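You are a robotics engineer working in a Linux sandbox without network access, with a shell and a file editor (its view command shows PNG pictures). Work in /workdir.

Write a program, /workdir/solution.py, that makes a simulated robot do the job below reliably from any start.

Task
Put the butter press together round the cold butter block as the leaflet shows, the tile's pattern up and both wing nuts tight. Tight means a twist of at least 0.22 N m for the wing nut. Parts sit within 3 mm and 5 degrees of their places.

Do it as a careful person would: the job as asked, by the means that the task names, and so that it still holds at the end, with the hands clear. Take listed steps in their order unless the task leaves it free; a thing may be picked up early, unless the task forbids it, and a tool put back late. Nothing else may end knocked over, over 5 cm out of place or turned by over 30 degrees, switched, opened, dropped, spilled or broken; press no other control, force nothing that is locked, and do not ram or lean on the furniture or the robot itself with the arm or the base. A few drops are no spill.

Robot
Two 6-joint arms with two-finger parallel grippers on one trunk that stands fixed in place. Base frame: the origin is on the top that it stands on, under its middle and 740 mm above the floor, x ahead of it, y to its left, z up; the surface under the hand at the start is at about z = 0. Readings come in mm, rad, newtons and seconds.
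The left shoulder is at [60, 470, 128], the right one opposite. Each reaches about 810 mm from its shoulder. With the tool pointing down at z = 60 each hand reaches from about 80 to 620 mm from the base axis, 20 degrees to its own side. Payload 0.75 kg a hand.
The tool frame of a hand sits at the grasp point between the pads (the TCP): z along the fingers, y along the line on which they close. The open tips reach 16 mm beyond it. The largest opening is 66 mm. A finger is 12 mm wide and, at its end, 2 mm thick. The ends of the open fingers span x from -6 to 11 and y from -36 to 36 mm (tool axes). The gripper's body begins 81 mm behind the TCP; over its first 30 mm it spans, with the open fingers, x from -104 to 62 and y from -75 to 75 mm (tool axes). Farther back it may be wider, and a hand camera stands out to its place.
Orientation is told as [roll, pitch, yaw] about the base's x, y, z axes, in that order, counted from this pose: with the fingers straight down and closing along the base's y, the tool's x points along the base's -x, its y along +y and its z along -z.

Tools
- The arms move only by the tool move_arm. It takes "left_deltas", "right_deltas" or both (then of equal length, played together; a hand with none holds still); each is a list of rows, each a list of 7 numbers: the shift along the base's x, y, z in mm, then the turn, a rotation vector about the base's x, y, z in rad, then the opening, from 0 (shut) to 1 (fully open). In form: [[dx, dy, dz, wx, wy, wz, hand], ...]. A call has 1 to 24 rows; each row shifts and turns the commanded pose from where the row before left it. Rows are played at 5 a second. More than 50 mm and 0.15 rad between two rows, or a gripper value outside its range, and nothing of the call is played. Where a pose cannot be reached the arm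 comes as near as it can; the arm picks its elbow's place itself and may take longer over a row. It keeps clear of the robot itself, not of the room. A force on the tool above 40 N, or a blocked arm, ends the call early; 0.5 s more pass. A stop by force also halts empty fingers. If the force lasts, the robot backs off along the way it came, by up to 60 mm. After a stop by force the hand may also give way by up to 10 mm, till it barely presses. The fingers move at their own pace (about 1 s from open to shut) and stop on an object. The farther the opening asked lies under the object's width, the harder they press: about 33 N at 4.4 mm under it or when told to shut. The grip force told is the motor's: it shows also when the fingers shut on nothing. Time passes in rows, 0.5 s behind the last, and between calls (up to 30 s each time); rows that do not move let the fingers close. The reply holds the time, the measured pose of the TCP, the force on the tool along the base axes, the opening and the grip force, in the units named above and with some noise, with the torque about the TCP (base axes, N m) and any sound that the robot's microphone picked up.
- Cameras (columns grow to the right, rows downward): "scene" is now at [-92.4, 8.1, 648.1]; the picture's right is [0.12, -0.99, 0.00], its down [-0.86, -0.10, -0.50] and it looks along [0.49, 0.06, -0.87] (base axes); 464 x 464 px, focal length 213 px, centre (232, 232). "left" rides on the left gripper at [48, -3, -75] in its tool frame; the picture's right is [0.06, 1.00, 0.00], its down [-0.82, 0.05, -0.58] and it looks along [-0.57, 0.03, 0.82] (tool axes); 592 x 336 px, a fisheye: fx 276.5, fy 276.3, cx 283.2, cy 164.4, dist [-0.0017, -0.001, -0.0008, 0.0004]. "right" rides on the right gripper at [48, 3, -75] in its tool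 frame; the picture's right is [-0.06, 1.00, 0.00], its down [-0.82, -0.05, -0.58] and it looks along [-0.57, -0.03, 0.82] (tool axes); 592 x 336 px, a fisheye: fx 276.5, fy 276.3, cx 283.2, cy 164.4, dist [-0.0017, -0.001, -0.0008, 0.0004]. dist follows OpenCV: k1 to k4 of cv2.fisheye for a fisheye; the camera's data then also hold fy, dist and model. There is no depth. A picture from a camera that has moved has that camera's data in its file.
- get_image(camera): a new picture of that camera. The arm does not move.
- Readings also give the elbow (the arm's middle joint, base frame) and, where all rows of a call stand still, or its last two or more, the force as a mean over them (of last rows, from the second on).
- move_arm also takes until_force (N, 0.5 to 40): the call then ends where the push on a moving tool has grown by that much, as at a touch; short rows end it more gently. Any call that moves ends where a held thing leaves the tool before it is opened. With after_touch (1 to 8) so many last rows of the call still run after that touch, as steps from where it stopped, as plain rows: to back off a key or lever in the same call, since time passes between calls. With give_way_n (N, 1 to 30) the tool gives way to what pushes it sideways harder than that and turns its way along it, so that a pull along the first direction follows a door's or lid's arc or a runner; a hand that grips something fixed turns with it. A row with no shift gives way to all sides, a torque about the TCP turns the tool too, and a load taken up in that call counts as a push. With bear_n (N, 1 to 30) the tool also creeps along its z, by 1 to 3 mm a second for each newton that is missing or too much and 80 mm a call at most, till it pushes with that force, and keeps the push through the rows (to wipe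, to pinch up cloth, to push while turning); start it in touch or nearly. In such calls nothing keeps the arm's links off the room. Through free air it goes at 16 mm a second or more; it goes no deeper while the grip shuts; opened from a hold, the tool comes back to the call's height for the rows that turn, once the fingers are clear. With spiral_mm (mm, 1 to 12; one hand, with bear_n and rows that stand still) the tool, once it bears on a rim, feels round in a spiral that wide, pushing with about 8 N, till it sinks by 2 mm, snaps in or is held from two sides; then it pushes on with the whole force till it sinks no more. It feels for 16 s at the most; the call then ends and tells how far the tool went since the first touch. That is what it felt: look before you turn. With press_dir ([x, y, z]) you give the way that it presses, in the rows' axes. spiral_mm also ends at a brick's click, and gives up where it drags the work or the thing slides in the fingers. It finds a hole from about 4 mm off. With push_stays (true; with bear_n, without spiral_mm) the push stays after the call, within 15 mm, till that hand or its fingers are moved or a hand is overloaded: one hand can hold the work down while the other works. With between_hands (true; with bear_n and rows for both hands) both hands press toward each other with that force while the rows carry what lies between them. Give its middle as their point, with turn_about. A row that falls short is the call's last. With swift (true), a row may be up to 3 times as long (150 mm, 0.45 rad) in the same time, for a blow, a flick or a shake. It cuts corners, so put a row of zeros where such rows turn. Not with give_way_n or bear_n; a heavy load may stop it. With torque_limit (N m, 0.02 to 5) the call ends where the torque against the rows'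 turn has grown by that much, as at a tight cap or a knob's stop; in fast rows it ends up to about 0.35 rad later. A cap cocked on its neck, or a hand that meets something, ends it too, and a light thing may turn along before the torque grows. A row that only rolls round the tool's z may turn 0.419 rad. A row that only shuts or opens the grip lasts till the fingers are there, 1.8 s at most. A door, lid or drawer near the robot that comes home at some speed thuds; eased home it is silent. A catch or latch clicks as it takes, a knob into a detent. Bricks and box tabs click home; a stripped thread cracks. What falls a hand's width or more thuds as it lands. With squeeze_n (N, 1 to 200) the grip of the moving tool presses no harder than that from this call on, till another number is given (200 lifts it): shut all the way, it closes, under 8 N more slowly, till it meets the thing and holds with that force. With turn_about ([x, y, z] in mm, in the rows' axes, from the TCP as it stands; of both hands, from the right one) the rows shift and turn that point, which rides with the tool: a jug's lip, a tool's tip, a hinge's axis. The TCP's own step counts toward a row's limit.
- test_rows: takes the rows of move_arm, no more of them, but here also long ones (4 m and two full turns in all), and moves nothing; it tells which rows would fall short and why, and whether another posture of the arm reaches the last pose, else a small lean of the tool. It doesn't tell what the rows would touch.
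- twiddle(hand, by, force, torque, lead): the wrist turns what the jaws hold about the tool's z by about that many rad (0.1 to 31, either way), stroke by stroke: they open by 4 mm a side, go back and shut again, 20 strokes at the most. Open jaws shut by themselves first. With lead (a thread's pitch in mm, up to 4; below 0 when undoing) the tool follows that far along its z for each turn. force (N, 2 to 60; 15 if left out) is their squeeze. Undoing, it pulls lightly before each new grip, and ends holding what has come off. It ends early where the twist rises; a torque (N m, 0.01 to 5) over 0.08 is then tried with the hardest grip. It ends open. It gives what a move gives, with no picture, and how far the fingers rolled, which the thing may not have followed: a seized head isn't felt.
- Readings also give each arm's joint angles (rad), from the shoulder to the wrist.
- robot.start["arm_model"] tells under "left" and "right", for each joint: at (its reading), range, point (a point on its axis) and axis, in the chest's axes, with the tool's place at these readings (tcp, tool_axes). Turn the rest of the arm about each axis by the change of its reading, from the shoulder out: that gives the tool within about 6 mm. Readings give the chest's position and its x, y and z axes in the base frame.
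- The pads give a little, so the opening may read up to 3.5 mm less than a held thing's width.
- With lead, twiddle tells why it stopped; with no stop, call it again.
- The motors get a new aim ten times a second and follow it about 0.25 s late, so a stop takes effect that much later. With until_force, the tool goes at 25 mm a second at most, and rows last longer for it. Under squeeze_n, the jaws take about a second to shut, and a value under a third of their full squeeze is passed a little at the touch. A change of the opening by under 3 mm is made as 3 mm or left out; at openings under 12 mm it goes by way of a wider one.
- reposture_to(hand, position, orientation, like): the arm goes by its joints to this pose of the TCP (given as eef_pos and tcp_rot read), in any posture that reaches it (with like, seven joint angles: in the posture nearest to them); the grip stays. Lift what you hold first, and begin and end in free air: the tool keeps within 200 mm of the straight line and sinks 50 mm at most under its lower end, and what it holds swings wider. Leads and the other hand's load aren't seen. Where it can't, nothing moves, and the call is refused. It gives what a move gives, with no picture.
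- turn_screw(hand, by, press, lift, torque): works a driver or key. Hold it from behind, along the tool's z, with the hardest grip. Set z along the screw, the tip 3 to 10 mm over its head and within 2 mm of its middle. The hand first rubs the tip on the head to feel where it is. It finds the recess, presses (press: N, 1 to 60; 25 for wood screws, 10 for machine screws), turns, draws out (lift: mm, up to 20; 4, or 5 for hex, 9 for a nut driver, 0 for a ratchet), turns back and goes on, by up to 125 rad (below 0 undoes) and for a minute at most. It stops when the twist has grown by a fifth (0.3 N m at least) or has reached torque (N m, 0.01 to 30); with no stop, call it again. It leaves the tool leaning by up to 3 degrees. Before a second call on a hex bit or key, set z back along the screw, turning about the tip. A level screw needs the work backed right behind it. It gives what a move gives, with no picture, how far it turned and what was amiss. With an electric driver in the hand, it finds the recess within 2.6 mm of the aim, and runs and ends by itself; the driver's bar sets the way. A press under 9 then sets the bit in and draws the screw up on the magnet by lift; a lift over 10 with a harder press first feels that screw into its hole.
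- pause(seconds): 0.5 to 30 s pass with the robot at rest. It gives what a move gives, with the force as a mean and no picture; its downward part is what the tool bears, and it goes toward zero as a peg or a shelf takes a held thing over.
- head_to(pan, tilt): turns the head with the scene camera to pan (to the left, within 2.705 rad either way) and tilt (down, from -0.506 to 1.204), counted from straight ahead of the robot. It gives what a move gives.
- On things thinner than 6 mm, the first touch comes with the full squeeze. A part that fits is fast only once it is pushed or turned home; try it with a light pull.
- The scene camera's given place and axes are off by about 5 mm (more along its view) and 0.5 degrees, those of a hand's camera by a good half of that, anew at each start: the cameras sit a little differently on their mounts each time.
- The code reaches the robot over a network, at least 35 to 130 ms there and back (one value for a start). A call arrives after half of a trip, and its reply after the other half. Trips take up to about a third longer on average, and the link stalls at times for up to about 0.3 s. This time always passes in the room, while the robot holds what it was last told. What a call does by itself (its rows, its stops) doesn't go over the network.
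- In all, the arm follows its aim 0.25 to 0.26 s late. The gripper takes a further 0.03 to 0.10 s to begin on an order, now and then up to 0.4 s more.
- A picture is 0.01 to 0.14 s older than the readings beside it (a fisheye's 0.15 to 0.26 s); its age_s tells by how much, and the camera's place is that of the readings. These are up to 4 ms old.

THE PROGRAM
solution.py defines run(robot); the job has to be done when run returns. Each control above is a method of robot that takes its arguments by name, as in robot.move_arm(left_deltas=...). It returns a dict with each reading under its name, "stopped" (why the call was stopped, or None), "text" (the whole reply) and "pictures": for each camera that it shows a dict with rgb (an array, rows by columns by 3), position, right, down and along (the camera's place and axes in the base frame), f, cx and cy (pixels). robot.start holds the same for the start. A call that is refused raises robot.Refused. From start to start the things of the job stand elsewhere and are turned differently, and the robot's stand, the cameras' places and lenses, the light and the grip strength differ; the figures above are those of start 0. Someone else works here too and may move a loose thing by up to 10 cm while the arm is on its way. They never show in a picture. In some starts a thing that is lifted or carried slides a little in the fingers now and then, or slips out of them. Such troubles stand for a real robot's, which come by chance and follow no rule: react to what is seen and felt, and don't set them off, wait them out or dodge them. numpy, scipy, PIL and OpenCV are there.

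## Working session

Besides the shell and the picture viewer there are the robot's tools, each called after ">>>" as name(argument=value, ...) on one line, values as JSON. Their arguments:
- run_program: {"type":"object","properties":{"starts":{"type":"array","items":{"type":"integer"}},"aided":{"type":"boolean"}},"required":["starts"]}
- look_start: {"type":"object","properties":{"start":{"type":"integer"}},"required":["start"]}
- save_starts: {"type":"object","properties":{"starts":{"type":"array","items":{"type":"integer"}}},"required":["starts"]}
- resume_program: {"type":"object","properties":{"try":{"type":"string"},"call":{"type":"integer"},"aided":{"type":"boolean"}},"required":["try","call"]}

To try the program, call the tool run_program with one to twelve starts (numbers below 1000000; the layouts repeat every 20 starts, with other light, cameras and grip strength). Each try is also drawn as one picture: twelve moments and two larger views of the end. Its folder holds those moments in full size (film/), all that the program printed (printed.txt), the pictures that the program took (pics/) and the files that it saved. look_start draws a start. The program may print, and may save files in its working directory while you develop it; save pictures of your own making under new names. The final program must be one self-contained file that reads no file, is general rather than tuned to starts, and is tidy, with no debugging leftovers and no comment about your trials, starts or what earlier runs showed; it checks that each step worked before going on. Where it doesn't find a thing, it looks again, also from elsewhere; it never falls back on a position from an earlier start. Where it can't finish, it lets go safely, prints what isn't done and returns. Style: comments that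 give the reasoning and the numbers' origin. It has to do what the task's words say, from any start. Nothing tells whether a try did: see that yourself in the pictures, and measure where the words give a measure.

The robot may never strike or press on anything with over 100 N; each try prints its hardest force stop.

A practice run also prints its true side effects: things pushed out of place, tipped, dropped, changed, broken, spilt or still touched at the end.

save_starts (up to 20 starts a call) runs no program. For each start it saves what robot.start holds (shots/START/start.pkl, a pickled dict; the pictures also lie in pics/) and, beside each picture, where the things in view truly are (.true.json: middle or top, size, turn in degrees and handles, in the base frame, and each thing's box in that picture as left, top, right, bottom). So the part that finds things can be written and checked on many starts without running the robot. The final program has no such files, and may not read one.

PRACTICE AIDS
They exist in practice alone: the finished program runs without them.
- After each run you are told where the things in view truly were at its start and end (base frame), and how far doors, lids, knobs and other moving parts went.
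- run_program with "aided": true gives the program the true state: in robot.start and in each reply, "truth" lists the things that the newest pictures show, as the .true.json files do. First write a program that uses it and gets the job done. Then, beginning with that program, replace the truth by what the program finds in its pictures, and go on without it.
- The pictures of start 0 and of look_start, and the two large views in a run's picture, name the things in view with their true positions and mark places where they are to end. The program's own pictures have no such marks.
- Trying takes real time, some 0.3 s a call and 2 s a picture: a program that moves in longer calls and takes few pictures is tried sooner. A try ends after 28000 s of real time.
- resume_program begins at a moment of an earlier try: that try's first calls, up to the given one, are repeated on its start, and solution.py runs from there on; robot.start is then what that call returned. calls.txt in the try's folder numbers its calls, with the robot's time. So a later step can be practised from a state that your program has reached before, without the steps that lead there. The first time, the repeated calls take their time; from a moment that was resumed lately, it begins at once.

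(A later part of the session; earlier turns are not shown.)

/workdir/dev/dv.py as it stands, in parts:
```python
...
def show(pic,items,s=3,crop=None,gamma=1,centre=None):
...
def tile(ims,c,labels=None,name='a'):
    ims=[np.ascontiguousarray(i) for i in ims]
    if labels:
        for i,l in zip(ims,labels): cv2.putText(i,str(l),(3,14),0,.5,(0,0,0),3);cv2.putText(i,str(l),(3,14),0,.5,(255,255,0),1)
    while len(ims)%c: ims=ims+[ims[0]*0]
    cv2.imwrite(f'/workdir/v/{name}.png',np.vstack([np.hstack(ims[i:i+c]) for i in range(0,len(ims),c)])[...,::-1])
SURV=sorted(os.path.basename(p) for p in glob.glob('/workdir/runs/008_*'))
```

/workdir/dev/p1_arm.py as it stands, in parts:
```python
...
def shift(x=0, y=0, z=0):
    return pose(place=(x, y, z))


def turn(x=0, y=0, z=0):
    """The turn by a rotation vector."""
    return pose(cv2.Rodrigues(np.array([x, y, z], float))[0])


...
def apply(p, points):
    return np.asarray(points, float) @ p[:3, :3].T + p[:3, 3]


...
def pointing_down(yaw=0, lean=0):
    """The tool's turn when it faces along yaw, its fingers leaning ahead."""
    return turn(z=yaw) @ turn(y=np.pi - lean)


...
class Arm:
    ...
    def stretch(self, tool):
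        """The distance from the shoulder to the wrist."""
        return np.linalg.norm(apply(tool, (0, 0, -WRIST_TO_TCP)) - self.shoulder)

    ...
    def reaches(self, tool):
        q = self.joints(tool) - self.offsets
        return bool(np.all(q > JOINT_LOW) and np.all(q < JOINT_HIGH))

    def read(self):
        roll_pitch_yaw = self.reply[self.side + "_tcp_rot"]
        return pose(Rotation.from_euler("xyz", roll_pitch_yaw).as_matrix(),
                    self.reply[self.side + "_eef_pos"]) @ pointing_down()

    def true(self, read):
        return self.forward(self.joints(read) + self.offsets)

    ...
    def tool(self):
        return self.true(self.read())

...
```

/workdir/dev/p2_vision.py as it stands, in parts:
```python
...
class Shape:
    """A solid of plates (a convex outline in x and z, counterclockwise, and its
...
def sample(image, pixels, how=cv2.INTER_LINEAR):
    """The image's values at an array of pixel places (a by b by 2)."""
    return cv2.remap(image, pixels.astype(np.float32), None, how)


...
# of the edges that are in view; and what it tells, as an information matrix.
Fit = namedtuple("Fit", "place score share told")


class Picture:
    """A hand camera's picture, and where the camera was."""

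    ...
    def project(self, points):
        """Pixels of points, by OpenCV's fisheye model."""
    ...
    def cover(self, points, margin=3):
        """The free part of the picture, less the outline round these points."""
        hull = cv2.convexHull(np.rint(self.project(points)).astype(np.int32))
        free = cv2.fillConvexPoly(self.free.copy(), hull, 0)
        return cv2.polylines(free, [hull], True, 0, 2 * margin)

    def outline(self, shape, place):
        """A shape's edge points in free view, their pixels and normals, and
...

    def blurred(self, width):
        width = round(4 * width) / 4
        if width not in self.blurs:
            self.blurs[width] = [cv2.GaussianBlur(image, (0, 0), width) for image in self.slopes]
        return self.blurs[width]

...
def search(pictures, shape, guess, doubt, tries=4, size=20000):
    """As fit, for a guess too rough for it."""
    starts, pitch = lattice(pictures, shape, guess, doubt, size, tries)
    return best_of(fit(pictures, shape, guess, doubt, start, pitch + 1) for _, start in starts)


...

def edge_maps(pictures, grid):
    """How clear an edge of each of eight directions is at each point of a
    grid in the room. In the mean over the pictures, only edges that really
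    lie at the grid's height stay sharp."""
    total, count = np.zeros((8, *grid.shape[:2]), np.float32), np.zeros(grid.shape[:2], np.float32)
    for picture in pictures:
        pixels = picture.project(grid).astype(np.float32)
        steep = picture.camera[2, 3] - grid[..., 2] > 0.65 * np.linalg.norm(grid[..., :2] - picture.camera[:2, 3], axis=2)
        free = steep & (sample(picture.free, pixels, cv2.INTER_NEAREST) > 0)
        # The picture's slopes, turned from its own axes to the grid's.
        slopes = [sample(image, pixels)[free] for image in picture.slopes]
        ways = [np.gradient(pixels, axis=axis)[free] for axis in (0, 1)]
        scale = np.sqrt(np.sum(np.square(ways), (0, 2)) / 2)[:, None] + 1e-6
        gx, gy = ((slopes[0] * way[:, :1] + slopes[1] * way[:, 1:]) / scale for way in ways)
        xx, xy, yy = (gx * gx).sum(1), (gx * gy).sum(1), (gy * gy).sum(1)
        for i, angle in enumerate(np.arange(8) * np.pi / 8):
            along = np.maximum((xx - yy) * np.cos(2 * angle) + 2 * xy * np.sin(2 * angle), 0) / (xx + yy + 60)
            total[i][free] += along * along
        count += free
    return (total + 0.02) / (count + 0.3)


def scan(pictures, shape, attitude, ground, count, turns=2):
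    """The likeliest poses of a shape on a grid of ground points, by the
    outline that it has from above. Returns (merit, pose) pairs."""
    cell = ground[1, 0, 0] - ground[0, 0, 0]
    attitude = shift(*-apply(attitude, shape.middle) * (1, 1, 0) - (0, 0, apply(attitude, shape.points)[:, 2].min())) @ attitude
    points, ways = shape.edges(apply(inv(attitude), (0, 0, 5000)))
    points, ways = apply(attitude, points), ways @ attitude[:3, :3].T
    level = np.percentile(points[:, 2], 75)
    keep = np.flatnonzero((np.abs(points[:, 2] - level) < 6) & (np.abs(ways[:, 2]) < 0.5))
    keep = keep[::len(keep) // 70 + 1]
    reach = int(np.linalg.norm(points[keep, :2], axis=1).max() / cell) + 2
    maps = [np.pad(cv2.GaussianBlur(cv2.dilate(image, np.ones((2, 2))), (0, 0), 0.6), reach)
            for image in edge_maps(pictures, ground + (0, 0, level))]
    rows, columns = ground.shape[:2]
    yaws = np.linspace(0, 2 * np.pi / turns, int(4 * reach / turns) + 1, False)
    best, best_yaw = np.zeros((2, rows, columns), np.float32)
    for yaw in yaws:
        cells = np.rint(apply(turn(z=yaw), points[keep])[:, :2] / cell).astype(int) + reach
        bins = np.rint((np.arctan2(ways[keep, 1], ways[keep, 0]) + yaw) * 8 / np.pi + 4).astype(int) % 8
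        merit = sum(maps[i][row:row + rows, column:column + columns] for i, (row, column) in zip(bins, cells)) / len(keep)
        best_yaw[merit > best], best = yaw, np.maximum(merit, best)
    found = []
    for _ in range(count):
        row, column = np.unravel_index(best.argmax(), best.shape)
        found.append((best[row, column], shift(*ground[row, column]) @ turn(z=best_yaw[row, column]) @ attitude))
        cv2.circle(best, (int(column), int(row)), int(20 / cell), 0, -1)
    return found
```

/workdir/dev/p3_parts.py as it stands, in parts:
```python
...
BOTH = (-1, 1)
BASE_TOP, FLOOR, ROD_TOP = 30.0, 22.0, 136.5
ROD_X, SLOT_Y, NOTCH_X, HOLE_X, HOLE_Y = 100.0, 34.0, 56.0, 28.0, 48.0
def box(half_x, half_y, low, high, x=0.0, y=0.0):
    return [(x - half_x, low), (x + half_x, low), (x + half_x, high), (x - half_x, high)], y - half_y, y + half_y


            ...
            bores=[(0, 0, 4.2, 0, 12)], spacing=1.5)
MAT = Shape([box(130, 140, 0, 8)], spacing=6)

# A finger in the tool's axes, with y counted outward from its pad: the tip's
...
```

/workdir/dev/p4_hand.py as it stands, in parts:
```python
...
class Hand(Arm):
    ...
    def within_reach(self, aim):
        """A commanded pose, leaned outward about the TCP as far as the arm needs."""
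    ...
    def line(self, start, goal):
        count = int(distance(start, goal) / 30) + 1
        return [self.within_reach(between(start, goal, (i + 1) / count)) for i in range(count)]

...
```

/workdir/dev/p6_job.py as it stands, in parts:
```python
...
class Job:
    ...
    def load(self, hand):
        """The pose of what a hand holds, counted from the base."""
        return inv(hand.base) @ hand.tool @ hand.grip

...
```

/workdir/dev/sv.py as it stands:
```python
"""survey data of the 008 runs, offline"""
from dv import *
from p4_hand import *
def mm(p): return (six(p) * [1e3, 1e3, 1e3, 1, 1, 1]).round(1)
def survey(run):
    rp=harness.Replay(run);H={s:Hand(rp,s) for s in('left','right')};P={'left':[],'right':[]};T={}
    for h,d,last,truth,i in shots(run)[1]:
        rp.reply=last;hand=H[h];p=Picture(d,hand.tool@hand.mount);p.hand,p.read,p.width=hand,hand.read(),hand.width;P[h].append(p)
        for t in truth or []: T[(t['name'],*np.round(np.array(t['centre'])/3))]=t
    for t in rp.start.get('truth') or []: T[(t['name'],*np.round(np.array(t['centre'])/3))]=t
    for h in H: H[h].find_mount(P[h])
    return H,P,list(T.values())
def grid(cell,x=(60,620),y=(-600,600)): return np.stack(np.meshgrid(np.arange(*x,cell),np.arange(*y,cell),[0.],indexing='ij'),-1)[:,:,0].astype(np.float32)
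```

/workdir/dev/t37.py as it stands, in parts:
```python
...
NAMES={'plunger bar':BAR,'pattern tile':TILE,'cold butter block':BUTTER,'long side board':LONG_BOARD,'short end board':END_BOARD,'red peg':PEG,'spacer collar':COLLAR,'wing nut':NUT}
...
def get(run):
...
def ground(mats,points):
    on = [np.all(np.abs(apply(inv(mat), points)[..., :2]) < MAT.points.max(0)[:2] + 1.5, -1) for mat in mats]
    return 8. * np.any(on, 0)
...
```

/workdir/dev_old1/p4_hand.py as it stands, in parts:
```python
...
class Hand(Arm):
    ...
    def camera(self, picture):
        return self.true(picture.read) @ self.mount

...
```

View /workdir/v/a.png

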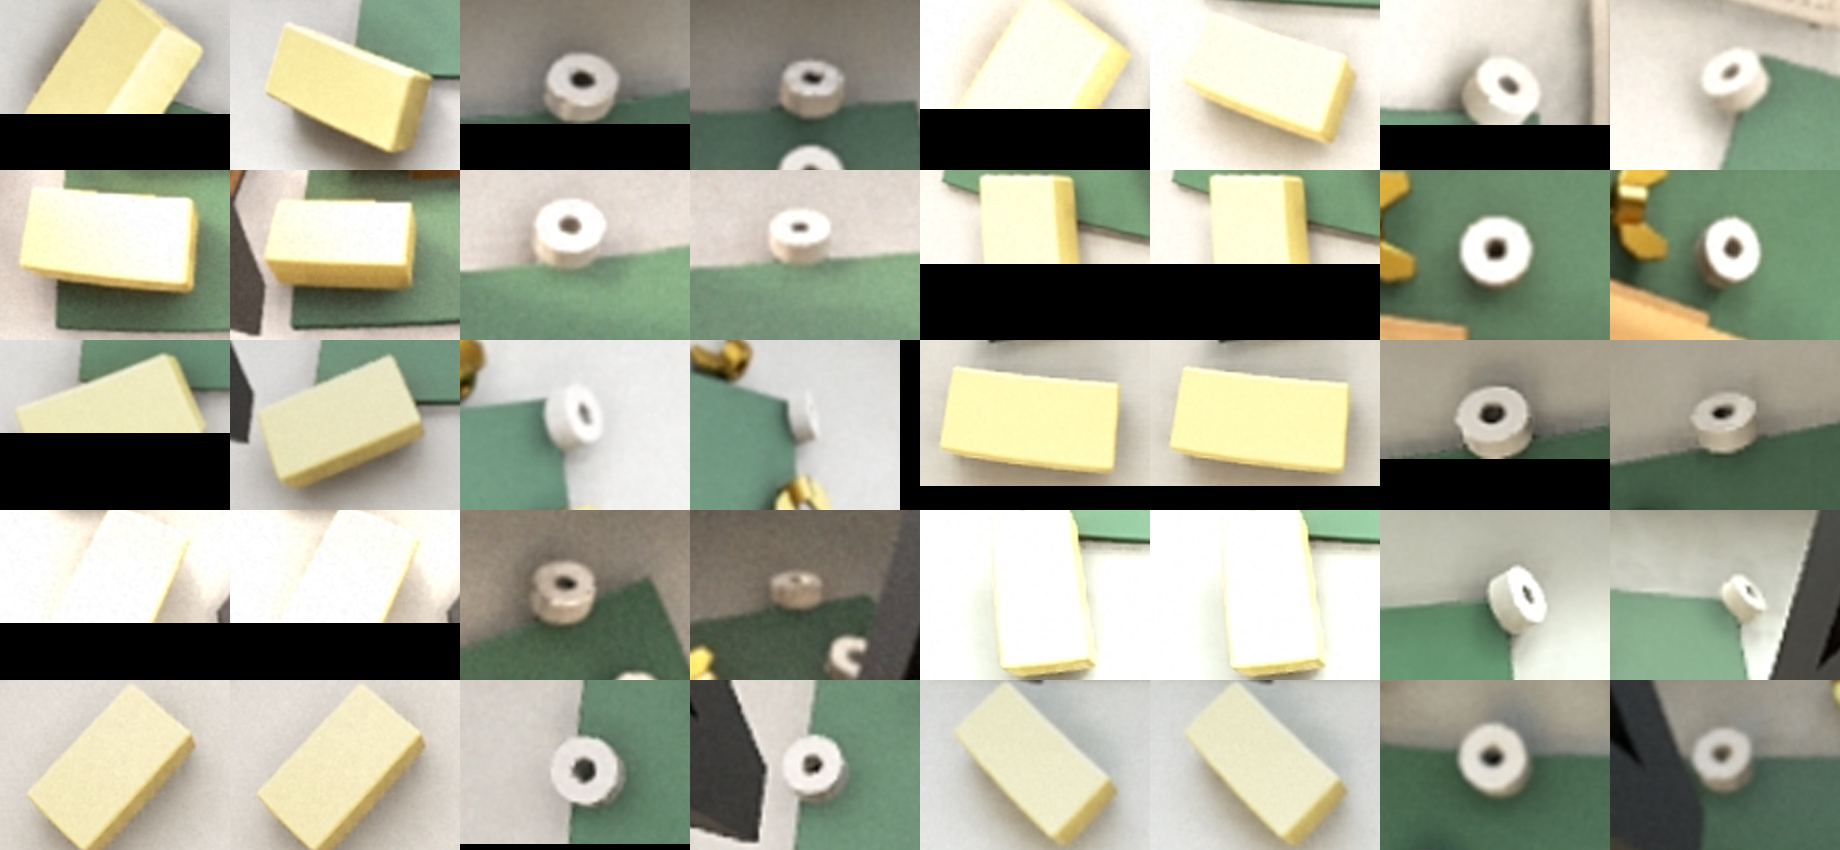

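```bash
cd /workdir/dev; cat > t40.py <<'E'
from t37 import *
import copy
I=np.eye(4)
RESTS={'plunger bar':([I],.02,1),'pattern tile':([I],.1,1),'long side board':([I],.02,2),'short end board':([I],.02,2),'cold butter block':([I],.1,1),'red peg':([I],.02,4),
 'wing nut':([I,turn(x=1.57),turn(x=1.57)@turn(z=.35),turn(x=1.57)@turn(z=-.35),turn(x=2.05)],.12,2),'spacer collar':([I,turn(x=.55)],.12,2)}
def nearest(P,place,shape,n=4):
    mid=apply(place,shape.middle)
    ps=[(p.outline(shape,place)[3]/np.linalg.norm(p.camera[:3,3]-mid)**2,i) for i,p in enumerate(P)]
    return [P[i] for w,i in sorted(ps)[::-1][:n] if w>0]
for run in SURV[int(sys.argv[1]):int(sys.argv[2])]:
    P,T,base,mats,rms=get(run);tb=[t for t in T if 'base' in t['name']][0];dd=base[:2,3]-tb['centre'][:2]
    print(run[-2:]);
    for h in P:
        for p in P[h]: p.free=p.cover(apply(base,BASE.points[BASE.points[:,2]<31]))
    for name,(rests,tilt,count) in RESTS.items():
        shape=NAMES[name];h='left' if shape in(LONG_BOARD,END_BOARD,PEG) else 'right'
        g=grid(2.,(60,600),(-560,60) if h=='right' else (60,560));g[...,2]=ground(mats,g)
        t0=time.time();ts=[t for t in T if t['name']==name];out=[]
        hits=sorted((hit for r in rests for hit in scan(P[h],shape,r,g,count+3,2 if r is I else 1)),key=lambda x:-x[0])
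        fs=[]
        for m,place in hits:
            if sum(np.linalg.norm(apply(place,shape.middle)-apply(f.place,shape.middle))<15 for _,f in fs)>1: continue
            if len(fs)>=(count+3)*min(len(rests),2): break
            ps=nearest(P[h],place,shape)
            if ps: fs.append((m,search(ps,shape,place,[tilt,tilt,.06 if shape not in(PEG,COLLAR) else .001,2,2,2],2,3000)))
        fs.sort(key=lambda x:-x[1].score);got=[]
        for m,f in fs:
            c=apply(f.place,shape.middle)
            if any(np.linalg.norm(c-a)<20 for a in got): continue
            got.append(c);d=min([np.linalg.norm(c[:2]-dd-t['centre'][:2]) for t in ts],default=999)
            out.append(f"{m:.2f}>{f.score:.2f}"+(f"/{d:.0f}" if d<15 else '*'))
            if len(got)<=count:
                for p in P[h]: p.free=p.cover(apply(f.place,shape.points))
        print('   ',name[:6],*out[:count],'|',*out[count:count+2],round(time.time()-t0,1))
E
python3 t40.py 0 5 > ../v/o1.txt & python3 t40.py 5 10 > ../v/o2.txt; wait; cat ../v/o1.txt ../v/o2.txt
```

```text
21
    plunge 0.74>0.76/1 | 0.55>0.58* 0.54>0.57* 0.9
    patter 0.42>0.86/1 | 0.25>0.46* 0.25>0.38* 0.5
    long s 0.68>0.89/2 0.64>0.87/2 | 0.53>0.59* 0.52>0.58* 0.4
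    short  0.70>0.79/1 0.69>0.77/1 | 0.55>0.48* 0.5
    cold b 0.48>0.74/1 | 0.39>0.46* 0.39>0.41* 0.5
    red pe 0.61>0.67/2 0.60>0.65/1 0.61>0.64/2 0.58>0.62/2 | 0.42>0.47* 0.41>0.43* 0.5
    wing n 0.55>0.67/2 0.50>0.39* | 0.50>0.36* 0.54>0.35* 1.9
    spacer 0.45>0.79/1 0.84>0.76/2 | 0.32>0.53* 0.31>0.42* 1.0
25
    plunge 0.57>0.84/2 | 0.41>0.61* 0.39>0.55* 0.9
    patter 0.33>0.74/2 | 0.23>0.35* 0.24>0.33* 0.8
    long s 0.62>0.87/1 0.67>0.75/0 | 0.51>0.56* 0.50>0.53* 0.5
    short  0.68>0.70/0 0.67>0.66/1 | 0.58>0.45* 0.54>0.39* 0.6
    cold b 0.40>0.43* | 0.34>0.42* 0.38>0.32* 0.4
    red pe 0.41>0.68/1 0.40>0.67/1 0.43>0.64/1 0.40>0.59/0 | 0.50>0.49* 0.44>0.48* 0.5
    wing n 0.65>0.77/0 0.54>0.55* | 0.50>0.38* 0.46>0.31* 1.7
    spacer 0.51>0.78/2 0.38>0.74/1 | 0.29>0.44* 0.35>0.44* 0.9
26
    plunge 0.74>0.80/0 | 0.53>0.64* 0.48>0.45* 0.9
    patter 0.50>0.87/0 | 0.29>0.50* 0.28>0.50* 0.6
    long s 0.68>0.90/3 0.72>0.83/3 | 0.52>0.56* 0.56>0.54* 0.6
    short  0.68>0.85/2 0.70>0.79/3 | 0.57>0.52* 0.54>0.44* 0.7
    cold b 0.58>0.81/1 | 0.37>0.43* 0.40>0.40* 0.4
    red pe 0.49>0.72/3 0.50>0.72/3 0.51>0.72/3 0.48>0.66/3 | 0.45>0.48* 0.45>0.42* 0.5
    wing n 0.63>0.73/0 0.65>0.68/1 | 0.52>0.35* 0.54>0.34* 1.8
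    spacer 0.34>0.71/0 0.62>0.69/0 | 0.35>0.43* 0.33>0.42* 1.1
27
    plunge 0.71>0.78/3 | 0.52>0.61* 0.48>0.40* 0.9
    patter 0.50>0.83/3 | 0.28>0.54* 0.5
    long s 0.65>0.88/2 0.74>0.83/1 | 0.52>0.52* 0.55>0.50* 0.5
    short  0.77>0.77/1 0.73>0.76/1 | 0.57>0.45* 0.6
    cold b 0.42>0.72/3 | 0.35>0.38* 0.37>0.37* 0.4
    red pe 0.42>0.68/1 0.43>0.68/2 0.47>0.67/1 0.43>0.67/1 | 0.43>0.43* 0.50>0.36* 0.5
    wing n 0.68>0.73/3 0.54>0.69/3 | 0.53>0.36* 0.52>0.33* 1.8
    spacer 0.83>0.78/3 0.56>0.70/3 | 0.33>0.63* 0.33>0.59* 1.0
29
    plunge 0.62>0.80/1 | 0.49>0.66* 0.46>0.63* 1.0
    patter 0.40>0.63/2 | 0.25>0.41* 0.25>0.39* 0.5
    long s 0.68>0.82/1 0.72>0.82/1 | 0.54>0.52* 0.53>0.52* 0.5
    short  0.63>0.75/1 0.69>0.74/1 | 0.55>0.43* 0.53>0.39* 0.6
    cold b 0.52>0.79/0 | 0.39>0.49* 0.42>0.41* 0.4
    red pe 0.44>0.72/1 0.43>0.68/1 0.42>0.67/2 0.42>0.67/1 | 0.39>0.39* 0.44>0.31* 0.5
    wing n 0.60>0.56/1 0.51>0.36* | 0.48>0.35* 0.53>0.30* 1.7
    spacer 0.33>0.68* 0.33>0.60* | 0.39>0.42* 0.34>0.42* 0.9
30
    plunge 0.68>0.88/1 | 0.52>0.67* 0.45>0.63* 0.9
    patter 0.50>0.90/1 | 0.31>0.49* 0.32>0.44* 0.4
    long s 0.59>0.81/2 0.69>0.77/1 | 0.53>0.51* 0.43>0.47* 0.6
    short  0.64>0.81/2 0.64>0.77/2 | 0.50>0.49* 0.6
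    cold b 0.47>0.78/1 | 0.34>0.45* 0.36>0.41* 0.4
    red pe 0.42>0.71/3 0.45>0.71/3 0.41>0.71/3 0.42>0.67/3 | 0.41>0.46* 0.35>0.36* 0.5
    wing n 0.53>0.70/1 0.53>0.45* | 0.52>0.41* 0.51>0.35* 1.9
    spacer 0.84>0.83/0 0.38>0.75/0 | 0.37>0.46* 0.27>0.42* 1.0
33
    plunge 0.64>0.72/5 | 0.47>0.57* 0.49>0.55* 0.9
    patter 0.41>0.74/8 | 0.26>0.40* 0.29>0.34* 0.7
    long s 0.68>0.90/1 0.70>0.85/1 | 0.51>0.54* 0.54>0.51* 0.6
    short  0.75>0.80/1 0.75>0.79/1 | 0.59>0.51* 0.6
    cold b 0.34>0.55* | 0.50>0.38* 0.40>0.38* 0.5
    red pe 0.64>0.67/1 0.63>0.65/2 0.53>0.65/1 0.61>0.65/2 | 0.42>0.32* 0.42>0.29* 0.6
    wing n 0.58>0.67/7 0.57>0.63/4 | 0.54>0.40* 0.50>0.36* 2.0
    spacer 0.39>0.72/4 0.78>0.70/6 | 0.34>0.50* 0.32>0.43* 1.1
35
    plunge 0.75>0.80/5 | 0.49>0.44* 0.9
    patter 0.32>0.72/8 | 0.27>0.42* 0.24>0.40* 0.6
    long s 0.67>0.88/8 0.71>0.77/7 | 0.56>0.52* 0.54>0.50* 0.6
    short  0.77>0.82/6 0.74>0.75/9 | 0.65>0.47* 0.7
    cold b 0.42>0.40* | 0.40>0.40* 0.33>0.38* 0.5
    red pe 0.48>0.72/8 0.47>0.71/9 0.44>0.70/8 0.51>0.69/7 | 0.41>0.49* 0.35>0.42* 0.5
    wing n 0.58>0.77/6 0.50>0.57* | 0.50>0.56* 0.52>0.45* 1.7
    spacer 0.39>0.77/3 0.35>0.56* | 0.29>0.51/8 0.37>0.49* 1.0
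36
    plunge 0.63>0.73/7 | 0.48>0.59* 0.50>0.56* 1.0
    patter 0.48>0.85/8 | 0.29>0.42* 0.5
    long s 0.63>0.82/1 0.65>0.77/1 | 0.49>0.53* 0.48>0.52* 0.7
    short  0.58>0.78/2 0.61>0.73/2 | 0.48>0.46* 0.6
    cold b 0.40>0.81/6 | 0.34>0.46* 0.35>0.46* 0.4
    red pe 0.48>0.72/1 0.49>0.72/0 0.47>0.71/1 0.50>0.70/1 | 0.43>0.45* 0.49>0.35* 0.5
    wing n 0.53>0.44* 0.55>0.41* | 0.50>0.39* 0.51>0.37* 1.7
    spacer 0.69>0.74/6 0.51>0.74/4 | 0.34>0.70* 0.36>0.53* 0.9
38
    plunge 0.77>0.76/1 | 0.56>0.59* 0.55>0.57* 1.0
    patter 0.43>0.80/1 | 0.24>0.36* 0.25>0.34* 0.6
    long s 0.65>0.81/1 0.68>0.80/1 | 0.52>0.62* 0.47>0.55* 0.5
    short  0.62>0.77/1 0.67>0.77/1 | 0.54>0.54* 0.6
    cold b 0.44>0.75/1 | 0.40>0.44* 0.36>0.32* 0.4
    red pe 0.48>0.72/2 0.45>0.71/1 0.52>0.68/1 0.48>0.66/2 | 0.45>0.51* 0.51>0.40* 0.5
    wing n 0.53>0.71/0 0.54>0.52* | 0.54>0.51* 0.52>0.50/1 1.6
    spacer 0.66>0.78/1 0.66>0.75/1 | 0.36>0.52* 0.35>0.44* 1.0
```

```bash
cd /workdir/dev; python3 - <<'E'
s=open('p2_vision.py').read()
s=s.replace('''def edge_maps(pictures, grid):
    """How clear an edge of each of eight directions is at each point of a
    grid in the room. In the mean over the pictures, only edges that really
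    lie at the grid's height stay sharp."""''','''def edge_maps(pictures, grid, tint):
    """How clear an edge of each of eight directions, beside a tint, is at each
    point of a grid in the room. In the mean over the pictures, only edges that
    really lie at the grid's height stay sharp."""''')
s=s.replace('''        xx, xy, yy = (gx * gx).sum(1), (gx * gy).sum(1), (gy * gy).sum(1)
''','''        xx, xy, yy = np.sum([gx * gx, gx * gy, gy * gy], 2) * sample(picture.near(tint), pixels)[free]
''')
s=s.replace("def scan(pictures, shape, attitude, ground, count, turns=2):","def scan(pictures, shape, attitude, ground, count, turns=2, tint=ANY_TINT):")
s=s.replace("edge_maps(pictures, ground + (0, 0, level))","edge_maps(pictures, ground + (0, 0, level), tint)")
s=s.replace('''    def blurred(self, width):''','''    def near(self, tint):
        """1 within 3 px of a tint, else 0."""
        red, green, blue = cv2.GaussianBlur(self.rgb, (0, 0), 1).transpose(2, 0, 1)
        chroma = np.dstack([red - green, green - blue]) / (red + green + blue + 30)[..., None]
        return cv2.dilate(cv2.inRange(chroma, *zip(*tint)), np.ones((7, 7))) / np.float32(255)

    def blurred(self, width):''')
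s=s.replace('''Fit = namedtuple("Fit", "place score share told")
''','''Fit = namedtuple("Fit", "place score share told")
# A tint is a range of red less green and one of green less blue, both as
# shares of the sum of the three.
ANY_TINT = (-1.0, 1.0), (-1.0, 1.0)
''')
open('p2_vision.py','w').write(s)
s=open('t40.py').read()
s=s.replace("2 if r is I else 1))","2 if r is I else 1,TINT.get(shape,ANY_TINT)))")
s=s.replace("def nearest","TINT={NUT:((-.02,.2),(.13,1.)),BUTTER:((-.025,.08),(.035,1.)),PEG:((.2,1.),(-1.,1.)),COLLAR:((-.02,.06),(-.05,.06))}\nims=[];lab=[]\ndef nearest")
s=s.replace("            if len(got)<=count:","""            if shape in(NUT,COLLAR,BUTTER) and ((d>15 and (f.score>.55 or len(got)<=count))): ims.append(show(nearest(P[h],f.place,shape)[0],[(shape,f.place)],2,(200,150)));lab.append(f'{run[-2:]} {name[:4]} {c[0]:.0f},{c[1]:.0f}')
            if len(got)<=count:""")
s=s.replace("        print('   ',name[:6]","        if shape in(NUT,COLLAR,BUTTER,PEG): print('   ',name[:6]")
s+="tile(ims,7,lab,'a' if sys.argv[1]=='0' else 'b')\n"
open('t40.py','w').write(s)
E
python3 t40.py 0 5 > ../v/o1.txt & python3 t40.py 5 10 > ../v/o2.txt; wait; cat ../v/o1.txt ../v/o2.txt; python3 -c "
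import cv2,numpy as np
cv2.imwrite('../v/a.png',np.vstack([cv2.imread('../v/a.png'),cv2.imread('../v/b.png')]))"
```

```text
21
    cold b 0.48>0.74/1 | 0.36>0.34* 0.40>0.33* 0.6
    red pe 0.49>0.68/2 0.45>0.65/1 0.48>0.65/2 0.47>0.62/2 | 0.22>0.37* 0.21>0.36* 0.7
    wing n 0.42>0.67/2 0.49>0.66/1 | 0.35>0.28* 2.1
    spacer 0.45>0.79/1 0.84>0.76/2 | 0.28>0.53* 0.23>0.38* 1.2
25
    cold b 0.32>0.43* | 0.30>0.41* 0.28>0.26* 0.5
    red pe 0.35>0.68/1 0.34>0.67/1 0.38>0.64/1 0.38>0.59/0 | 0.26>0.26* 0.25>0.25* 0.6
    wing n 0.63>0.77/0 0.36>0.40/4 | 0.41>0.34* 0.42>0.27* 1.9
    spacer 0.22>0.82* 0.51>0.78/2 | 0.38>0.74/1 0.22>0.31* 0.9
26
    cold b 0.58>0.81/1 | 0.37>0.43* 0.39>0.40* 0.4
    red pe 0.44>0.72/3 0.46>0.72/3 0.44>0.72/3 0.39>0.66/3 | 0.21>0.34* 0.18>0.34* 0.7
    wing n 0.40>0.73/0 0.32>0.54* | 0.41>0.39/8 0.34>0.35* 1.9
    spacer 0.34>0.71/0 0.62>0.69/0 | 0.34>0.44* 0.31>0.44* 1.1
27
    cold b 0.42>0.72/3 | 0.33>0.38* 0.32>0.37* 0.5
    red pe 0.38>0.68/1 0.37>0.67/1 0.35>0.67/1 0.36>0.38/9 | 0.22>0.35* 0.23>0.27* 0.7
    wing n 0.50>0.73/3 0.43>0.69/3 | 0.42>0.54* 0.42>0.40* 2.1
    spacer 0.83>0.78/3 0.56>0.70/3 | 0.30>0.65* 0.21>0.41* 1.0
29
    cold b 0.52>0.79/0 | 0.35>0.48* 0.35>0.46* 0.5
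    red pe 0.32>0.72/1 0.32>0.68/1 0.28>0.67/2 0.23>0.67/1 | 0.20>0.29* 0.20>0.26* 0.7
    wing n 0.44>0.51/1 0.28>0.44/10 | 0.29>0.24* 2.1
    spacer 0.57>0.71/1 0.31>0.62* | 0.33>0.60* 0.24>0.37/10 1.2
30
    cold b 0.47>0.78/1 | 0.31>0.43* 0.33>0.41* 0.6
    red pe 0.38>0.71/3 0.40>0.71/3 0.34>0.70/3 0.38>0.67/3 | 0.17>0.27* 0.19>0.22* 0.6
    wing n 0.45>0.70/1 0.45>0.40/10 | 0.39>0.36* 0.41>0.35/14 2.1
    spacer 0.84>0.83/0 0.38>0.75/0 | 0.26>0.42* 0.21>0.41* 1.1
33
    cold b 0.33>0.48* | 0.30>0.47* 0.45>0.38* 0.5
    red pe 0.49>0.67/1 0.49>0.65/2 0.41>0.65/1 0.46>0.65/2 | 0.19>0.29* 0.18>0.27* 0.7
    wing n 0.49>0.67/7 0.57>0.63/4 | 0.42>0.50* 0.41>0.32* 2.0
    spacer 0.39>0.72/4 0.78>0.70/6 | 0.29>0.62* 0.24>0.37* 0.9
35
    cold b 0.32>0.44* | 0.38>0.40* 0.40>0.40* 0.5
    red pe 0.39>0.72/8 0.40>0.71/9 0.41>0.71/8 0.39>0.70/7 | 0.20>0.28* 0.19>0.26/13 0.6
    wing n 0.41>0.77/6 0.40>0.41* | 0.45>0.36/12 0.35>0.33* 2.0
    spacer 0.39>0.77/3 0.30>0.60* | 0.29>0.51/8 0.34>0.43* 1.0
36
    cold b 0.40>0.81/6 | 0.30>0.46* 0.32>0.43* 0.5
    red pe 0.34>0.72/1 0.33>0.72/0 0.33>0.70/1 0.39>0.70/1 | 0.18>0.28* 0.6
    wing n 0.43>0.70/7 0.43>0.56/11 | 0.32>0.31* 2.2
    spacer 0.69>0.74/6 0.51>0.74/4 | 0.36>0.45* 0.28>0.37* 1.2
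38
    cold b 0.44>0.75/1 | 0.34>0.44* 0.31>0.32* 0.5
    red pe 0.43>0.72/2 0.44>0.71/1 0.41>0.68/1 0.42>0.66/2 | 0.22>0.39* 0.24>0.36* 0.7
    wing n 0.48>0.71/0 0.49>0.65/0 | 0.40>0.39* 0.32>0.35* 2.2
    spacer 0.66>0.78/1 0.66>0.75/1 | 0.28>0.57* 0.33>0.53* 1.1
```

View /workdir/v/a.png

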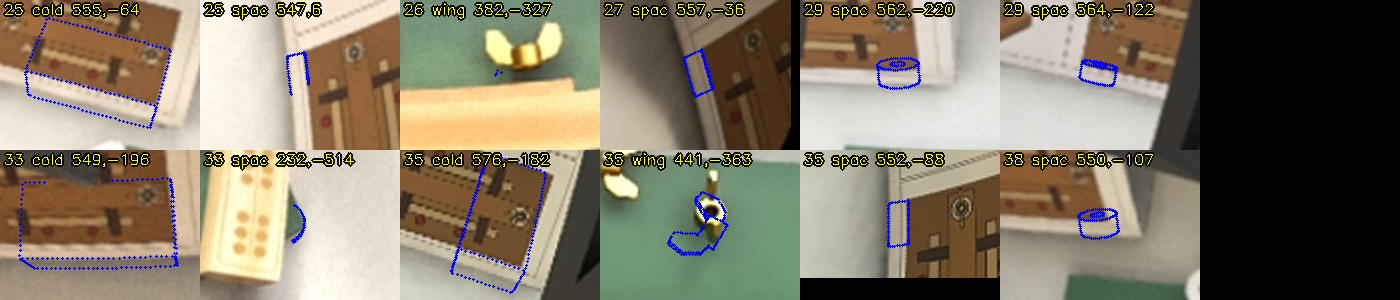

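```bash
cd /workdir/dev; cat > t41.py <<'E'
from t37 import *
from scipy.optimize import minimize
ims=[];lab=[]
for run in (SURV[2],SURV[4],SURV[9]):
    P,T,base,mats,rms=get(run);ps=P['left']+P['right']
    def rect(x,cell,ys=(-260,260),ss=(-20,340),blur=0):
        Y,S=np.meshgrid(np.arange(ys[1],ys[0],-cell),np.arange(ss[1],ss[0],-cell))
        pts=apply(shift(x[0])@turn(z=x[1]/200)@turn(y=x[2]/200),np.dstack([0*Y,Y,S]))
        out=[]
        for p in ps:
            u=p.project(pts);fr=sample(p.free,u,cv2.INTER_NEAREST)>0
            out.append((sample(p.rgb,u),fr))
        return out
    def cost(x,cell):
        r=rect(x,cell,(-130,130),(10,200));g=[]
        for im,fr in r:
            a=np.log(im[...,2]+10);a=cv2.GaussianBlur(a,(0,0),1)-cv2.GaussianBlur(a,(0,0),4);g.append(a*cv2.erode(fr*np.uint8(1),np.ones((7,7))))
        g=np.array(g);return -(g.sum(0)**2).sum()/(g**2).sum()
    x=min(([a,b,100] for a in range(480,570,12) for b in(-15,0,15)),key=lambda x:cost(x,8))
    for cell in (6,3): x=minimize(cost,x,args=(cell,),method='Nelder-Mead',options=dict(initial_simplex=np.r_[[x],x+np.eye(3)*6],xatol=.3,fatol=.01)).x
    print(run,x[0],x[1]/200,x[2]/200)
    r=rect(x,1.);a=np.array([np.where(fr[...,None],im,np.nan) for im,fr in r]);im=np.nan_to_num(np.nanmedian(a,0)).astype(np.uint8)
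    for k in range(0,521,20): cv2.line(im,(k,350),(k,360 if k%100!=60 else 340),(255,0,0))
    ims.append(im)
tile(ims,3)
E
python3 t41.py 2>&1 | grep -v -i warn
```

```text
  r=rect(x,1.);a=np.array([np.where(fr[...,None],im,np.nan) for im,fr in r]);im=np.nan_to_num(np.nanmedian(a,0)).astype(np.uint8)
008_start26 533.4780413865999 0.021024354449403922 0.5276851281728011
008_start29 543.5805372847373 0.025046147462002778 0.528421371251744
008_start38 534.5316838300737 0.02000799832408711 0.5398854259106268
```

View /workdir/v/a.png

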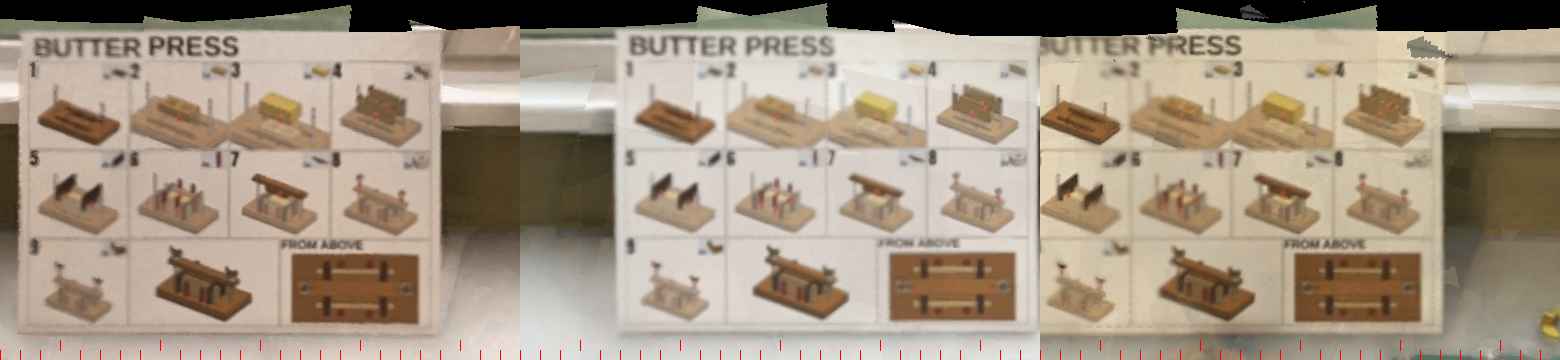

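```bash
cd /workdir/dev; python3 - <<'E'
s=open('p3_parts.py').read()
s=s.replace('''MAT = Shape([box(130, 140, 0, 8)], spacing=6)
''','''MAT = Shape([box(130, 140, 0, MAT_TOP)], spacing=6)
# The leaflet is an A3 card that leans back by 30 degrees. It is known by its
# sides and by its dark plan of the press; its origin is under its foot.
CARD = apply(turn(y=0.53), [(0, y, z) for y in range(-210, 211, 15) for z in range(0, 316, 15)])
LEAFLET = Shape(spacing=5, lines=apply(turn(y=0.53), [[(0, i * 210, 30), (0, i * 210, 200)] for i in BOTH]
                                       + [[(0, y, 16), (0, y, 86)] for y in (-61, -189)]
                                       + [[(0, -61, z), (0, -189, z)] for z in (16, 86)]))
''').replace("BASE_TOP, FLOOR, ROD_TOP = 30.0, 22.0, 136.5","MAT_TOP, BASE_TOP, FLOOR, ROD_TOP = 8.0, 30.0, 22.0, 136.5")
open('p3_parts.py','w').write(s)
E
cat > t42.py <<'E'
from t37 import *
for run in SURV:
    P,T,base,mats,rms=get(run);t0=time.time();ps=P['left']+P['right'];g=shift(525,0,0)
    ps=sorted(ps,key=lambda p:-p.outline(LEAFLET,g)[3])[:5]
    f=search(ps,LEAFLET,g,[.001,.001,.02,25,45,.1],6);f2=search(ps,LEAFLET,f.place,[.001,.001,.02,3,3,.1],2)
    print(run,round(f.score,2),round(f2.score,2),mm(f2.place),round(time.time()-t0,1))
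E
python3 t42.py
```

```text
008_start21 0.85 0.86 [ -0.1  -0.1 -45.2 487.1  -4.6   0.3] 0.3
008_start25 0.83 0.84 [ -3.2   0.6  21.  534.5  78.5   0.6] 0.3
008_start26 0.79 0.79 [ -0.4   1.4  19.1 533.   30.5   0.4] 0.4
008_start27 0.82 0.82 [ -0.3   2.4  37.  542.4  37.2   0.5] 0.3
008_start29 0.84 0.86 [ -6.4   0.2  14.8 548.4 -46.4   0.5] 0.3
008_start30 0.83 0.83 [ -1.1  -0.2 -29.4 544.   31.2   0.1] 0.3
008_start33 0.76 0.82 [-10.4  -0.4  48.7 522.2 -54.8   0.5] 0.3
008_start35 0.81 0.86 [ -4.7   0.6 -55.5 544.1 -14.8   1. ] 0.3
008_start36 0.85 0.85 [  0.1   1.5  -4.  540.2 -21.9   0.3] 0.3
008_start38 0.89 0.9 [ -3.1   1.9  21.9 534.3  67.8   0.6] 0.3
```

```bash
cd /workdir/dev; cat > t43.py <<'E'
from sv import *
import json
ims=[]
def layout(i):
    T={}
    for f in glob.glob(f'/workdir/shots/{i}/pics/*.true.json'):
        d=json.load(open(f));d=d['things'] if isinstance(d,dict) and 'things' in d else d
        for t in d: T[(t['name'],*np.round(np.array(t['centre'])/3))]=t
    return list(T.values())
if __name__=='__main__':
  for i in range(20):
    im=np.full((300,480,3),255,np.uint8);px=lambda p:np.int32(np.c_[240-p[:,1]/2.3,285-p[:,0]/2.3])
    def rect(c,yaw,sx,sy,col): cv2.polylines(im,[px(apply(shift(*c[:2])@turn(z=yaw),[(a*sx/2,b*sy/2,0) for a,b in((1,1),(1,-1),(-1,-1),(-1,1))]))],True,col,1)
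    for t in layout(i):
        n=t['name'];S={'butter press base':(250,136),'green parts board':(280,260),'pattern tile':(98,50),'cold butter block':(92,48),'plunger bar':(236,32),'long side board':(156,12),'short end board':(108,12),'wing nut':(44,22),'spacer collar':(26,26),'red peg':(14,14)}
        if n in S: rect(t['centre'],np.radians(t['yaw']),*S[n],(0,150,0) if 'green' in n else (0,0,0) if 'base' in n else (200,100,0))
    rect((228,15),-.33,250,136,(255,0,0));cv2.circle(im,(240,285),12,(0,0,255));ims.append(im[30:])
  tile(ims,4,range(20))
E
python3 t43.py
```

```text
(no output)
```

View /workdir/v/a.png

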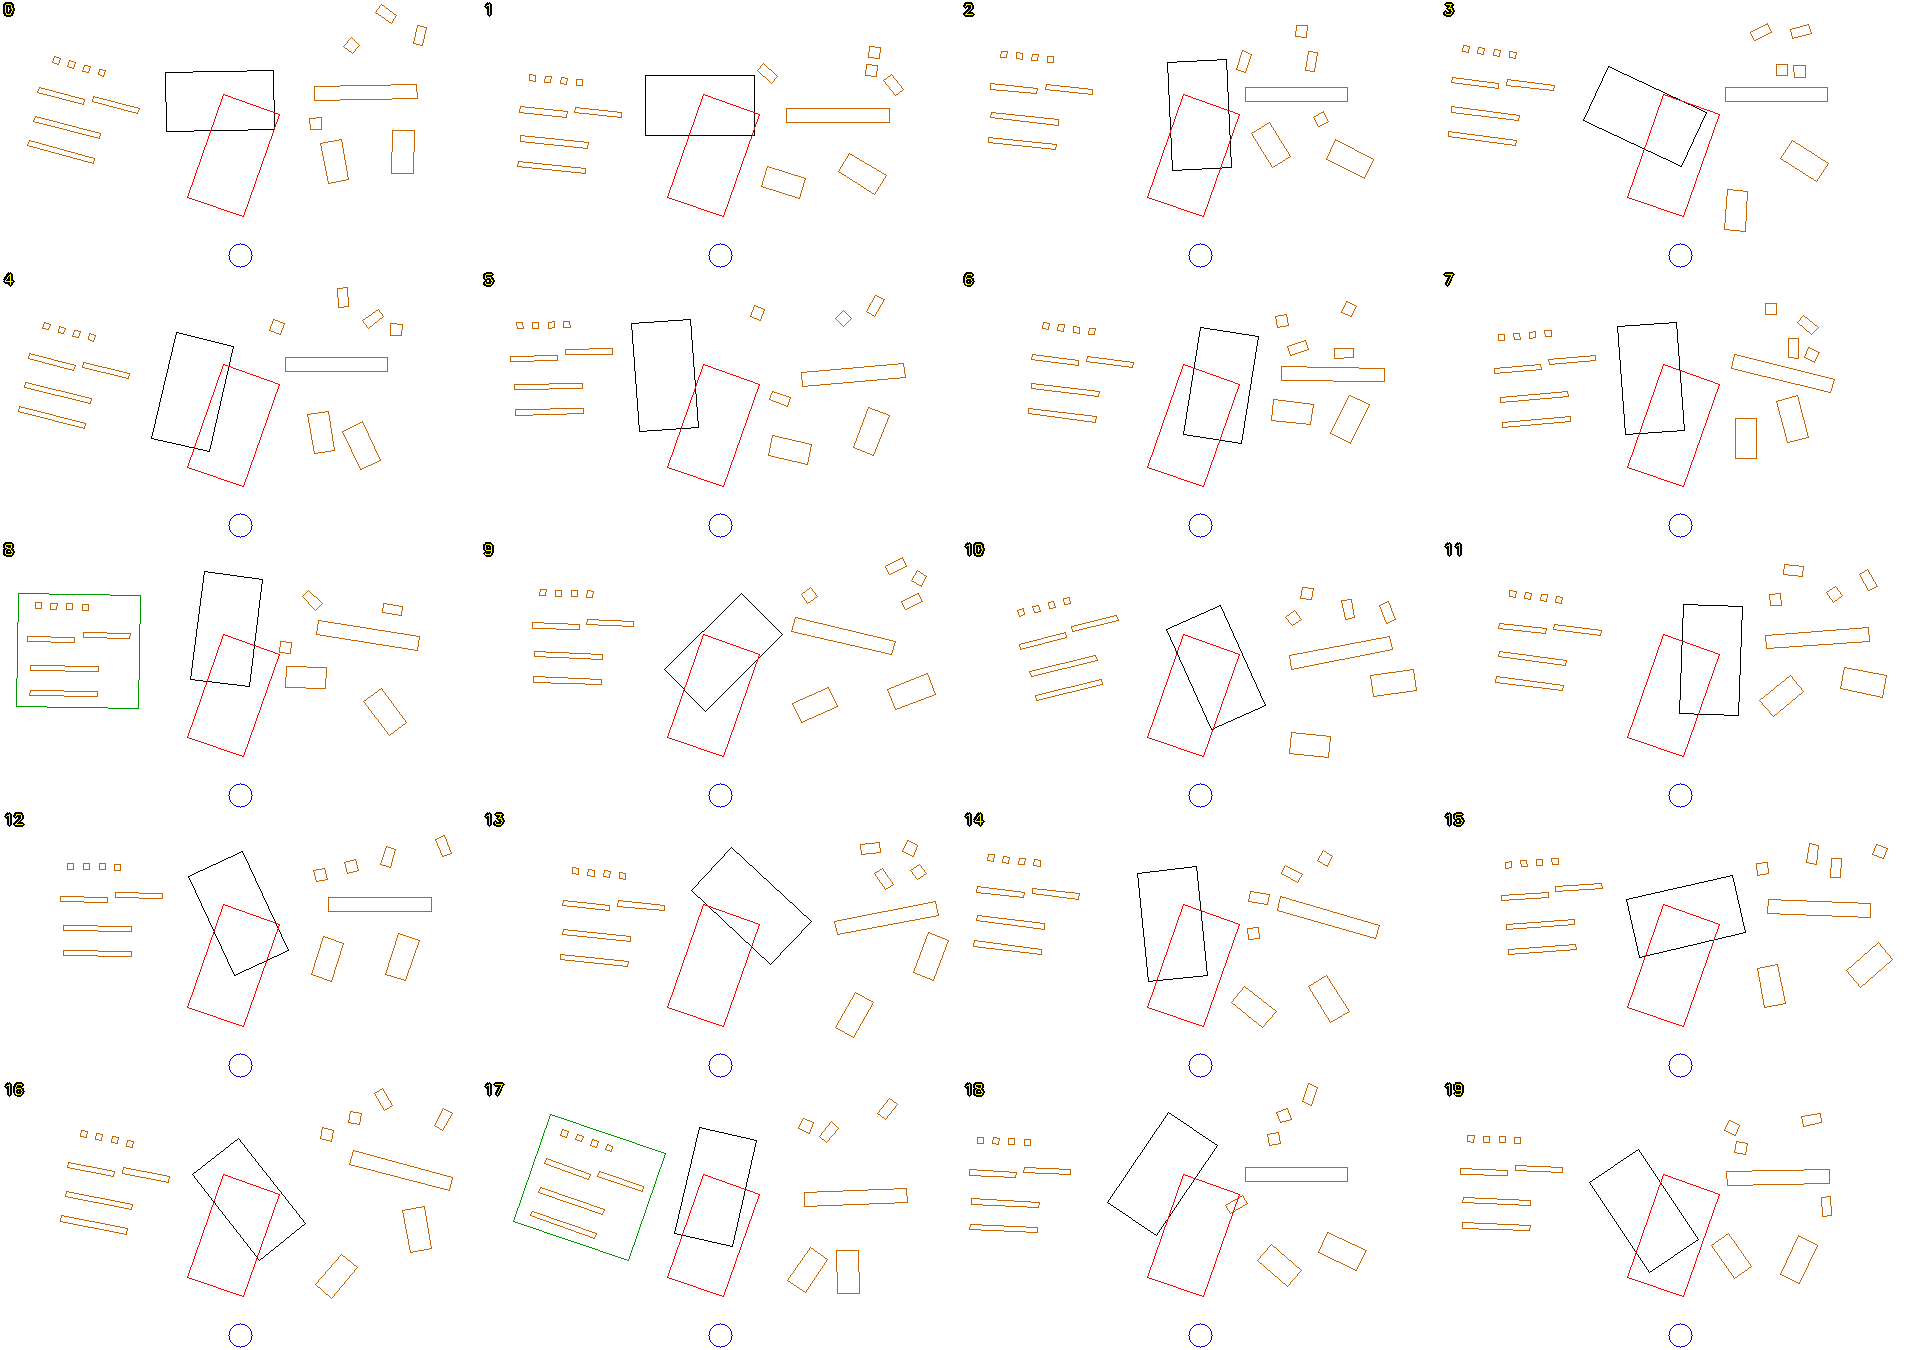

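```bash
cd /workdir; cp -r dev dev_old3; cd dev; cat > t44.py <<'E'
from sv import *
H,P,T=survey(SURV[0]);h=H['right'];p=P['right'][0]
g=grid(15.,(110,575),(-530,140));g[...,2]=15
need=np.where(g[...,1]>-50,(g[...,0]>180)&(g[...,0]<480),True)*1.
def cov(v):
    x,y,yaw,lean=v;tool=h.within_reach(shift(x,-y,240)@pointing_down(yaw,lean))
    if not h.reaches(tool) or h.stretch(tool)>585: return None
    p.camera=tool@h.mount;u=p.project(g);d=np.linalg.norm(g[...,:2]-p.camera[:2,3],axis=2)
    return (sample(cv2.erode(p.free,np.ones((17,17))),u,cv2.INTER_NEAREST)>0)*np.clip((1.25-d/(p.camera[2,3]-15))/.6,0,1)
rng=np.random.default_rng(0)
C=[]
while len(C)<4000:
    v=(rng.integers(12,46)*10,rng.integers(10,42)*10,round(rng.uniform(-1.2,1.8),1),rng.choice([-.3,0,0,.3]));c=cov(v)
    if c is not None: C.append((v,c))
A=np.array([c for v,c in C])
def sc(t): return (np.exp(-1.2*t)*need).sum((-1,-2))
for n in(8,9,10):
    idx=list(rng.integers(0,len(C),n))
    for it in range(5*n):
        k=it%n;rest=A[idx].sum(0)-A[idx[k]];idx[k]=int(sc(rest+A).argmin())
    t=A[idx].sum(0);print(n,sorted([tuple(map(float,C[i][0])) for i in idx]),np.percentile(t[need>0],[0,1,5,25,50]).round(1))
E
python3 t44.py
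```

```text
8 [(140.0, 410.0, 1.3, -0.3), (190.0, 370.0, -0.1, -0.3), (230.0, 110.0, 1.2, -0.3), (320.0, 100.0, 1.7, -0.3), (330.0, 260.0, -1.1, -0.3), (360.0, 150.0, 1.0, -0.3), (390.0, 240.0, -0.5, -0.3), (410.0, 370.0, -0.8, -0.3)] [0.6 1.1 1.5 2.  2.8]
9 [(150.0, 410.0, 1.2, -0.3), (190.0, 370.0, -0.1, -0.3), (230.0, 110.0, 1.2, -0.3), (280.0, 130.0, 0.1, -0.3), (330.0, 110.0, 1.3, -0.3), (330.0, 150.0, 1.6, -0.3), (340.0, 360.0, -0.7, -0.3), (380.0, 260.0, -0.8, -0.3), (430.0, 360.0, -0.5, -0.3)] [0.9 1.4 1.8 2.5 3. ]
10 [(150.0, 410.0, 1.2, -0.3), (190.0, 370.0, -0.1, -0.3), (280.0, 200.0, -0.0, -0.3), (290.0, 140.0, 1.4, -0.3), (320.0, 130.0, 1.8, -0.3), (320.0, 300.0, -0.8, -0.3), (330.0, 110.0, 1.3, -0.3), (360.0, 150.0, 1.0, -0.3), (370.0, 390.0, -0.6, -0.3), (430.0, 360.0, -0.5, -0.3)] [1.1 1.4 2.  2.9 3.5]
```

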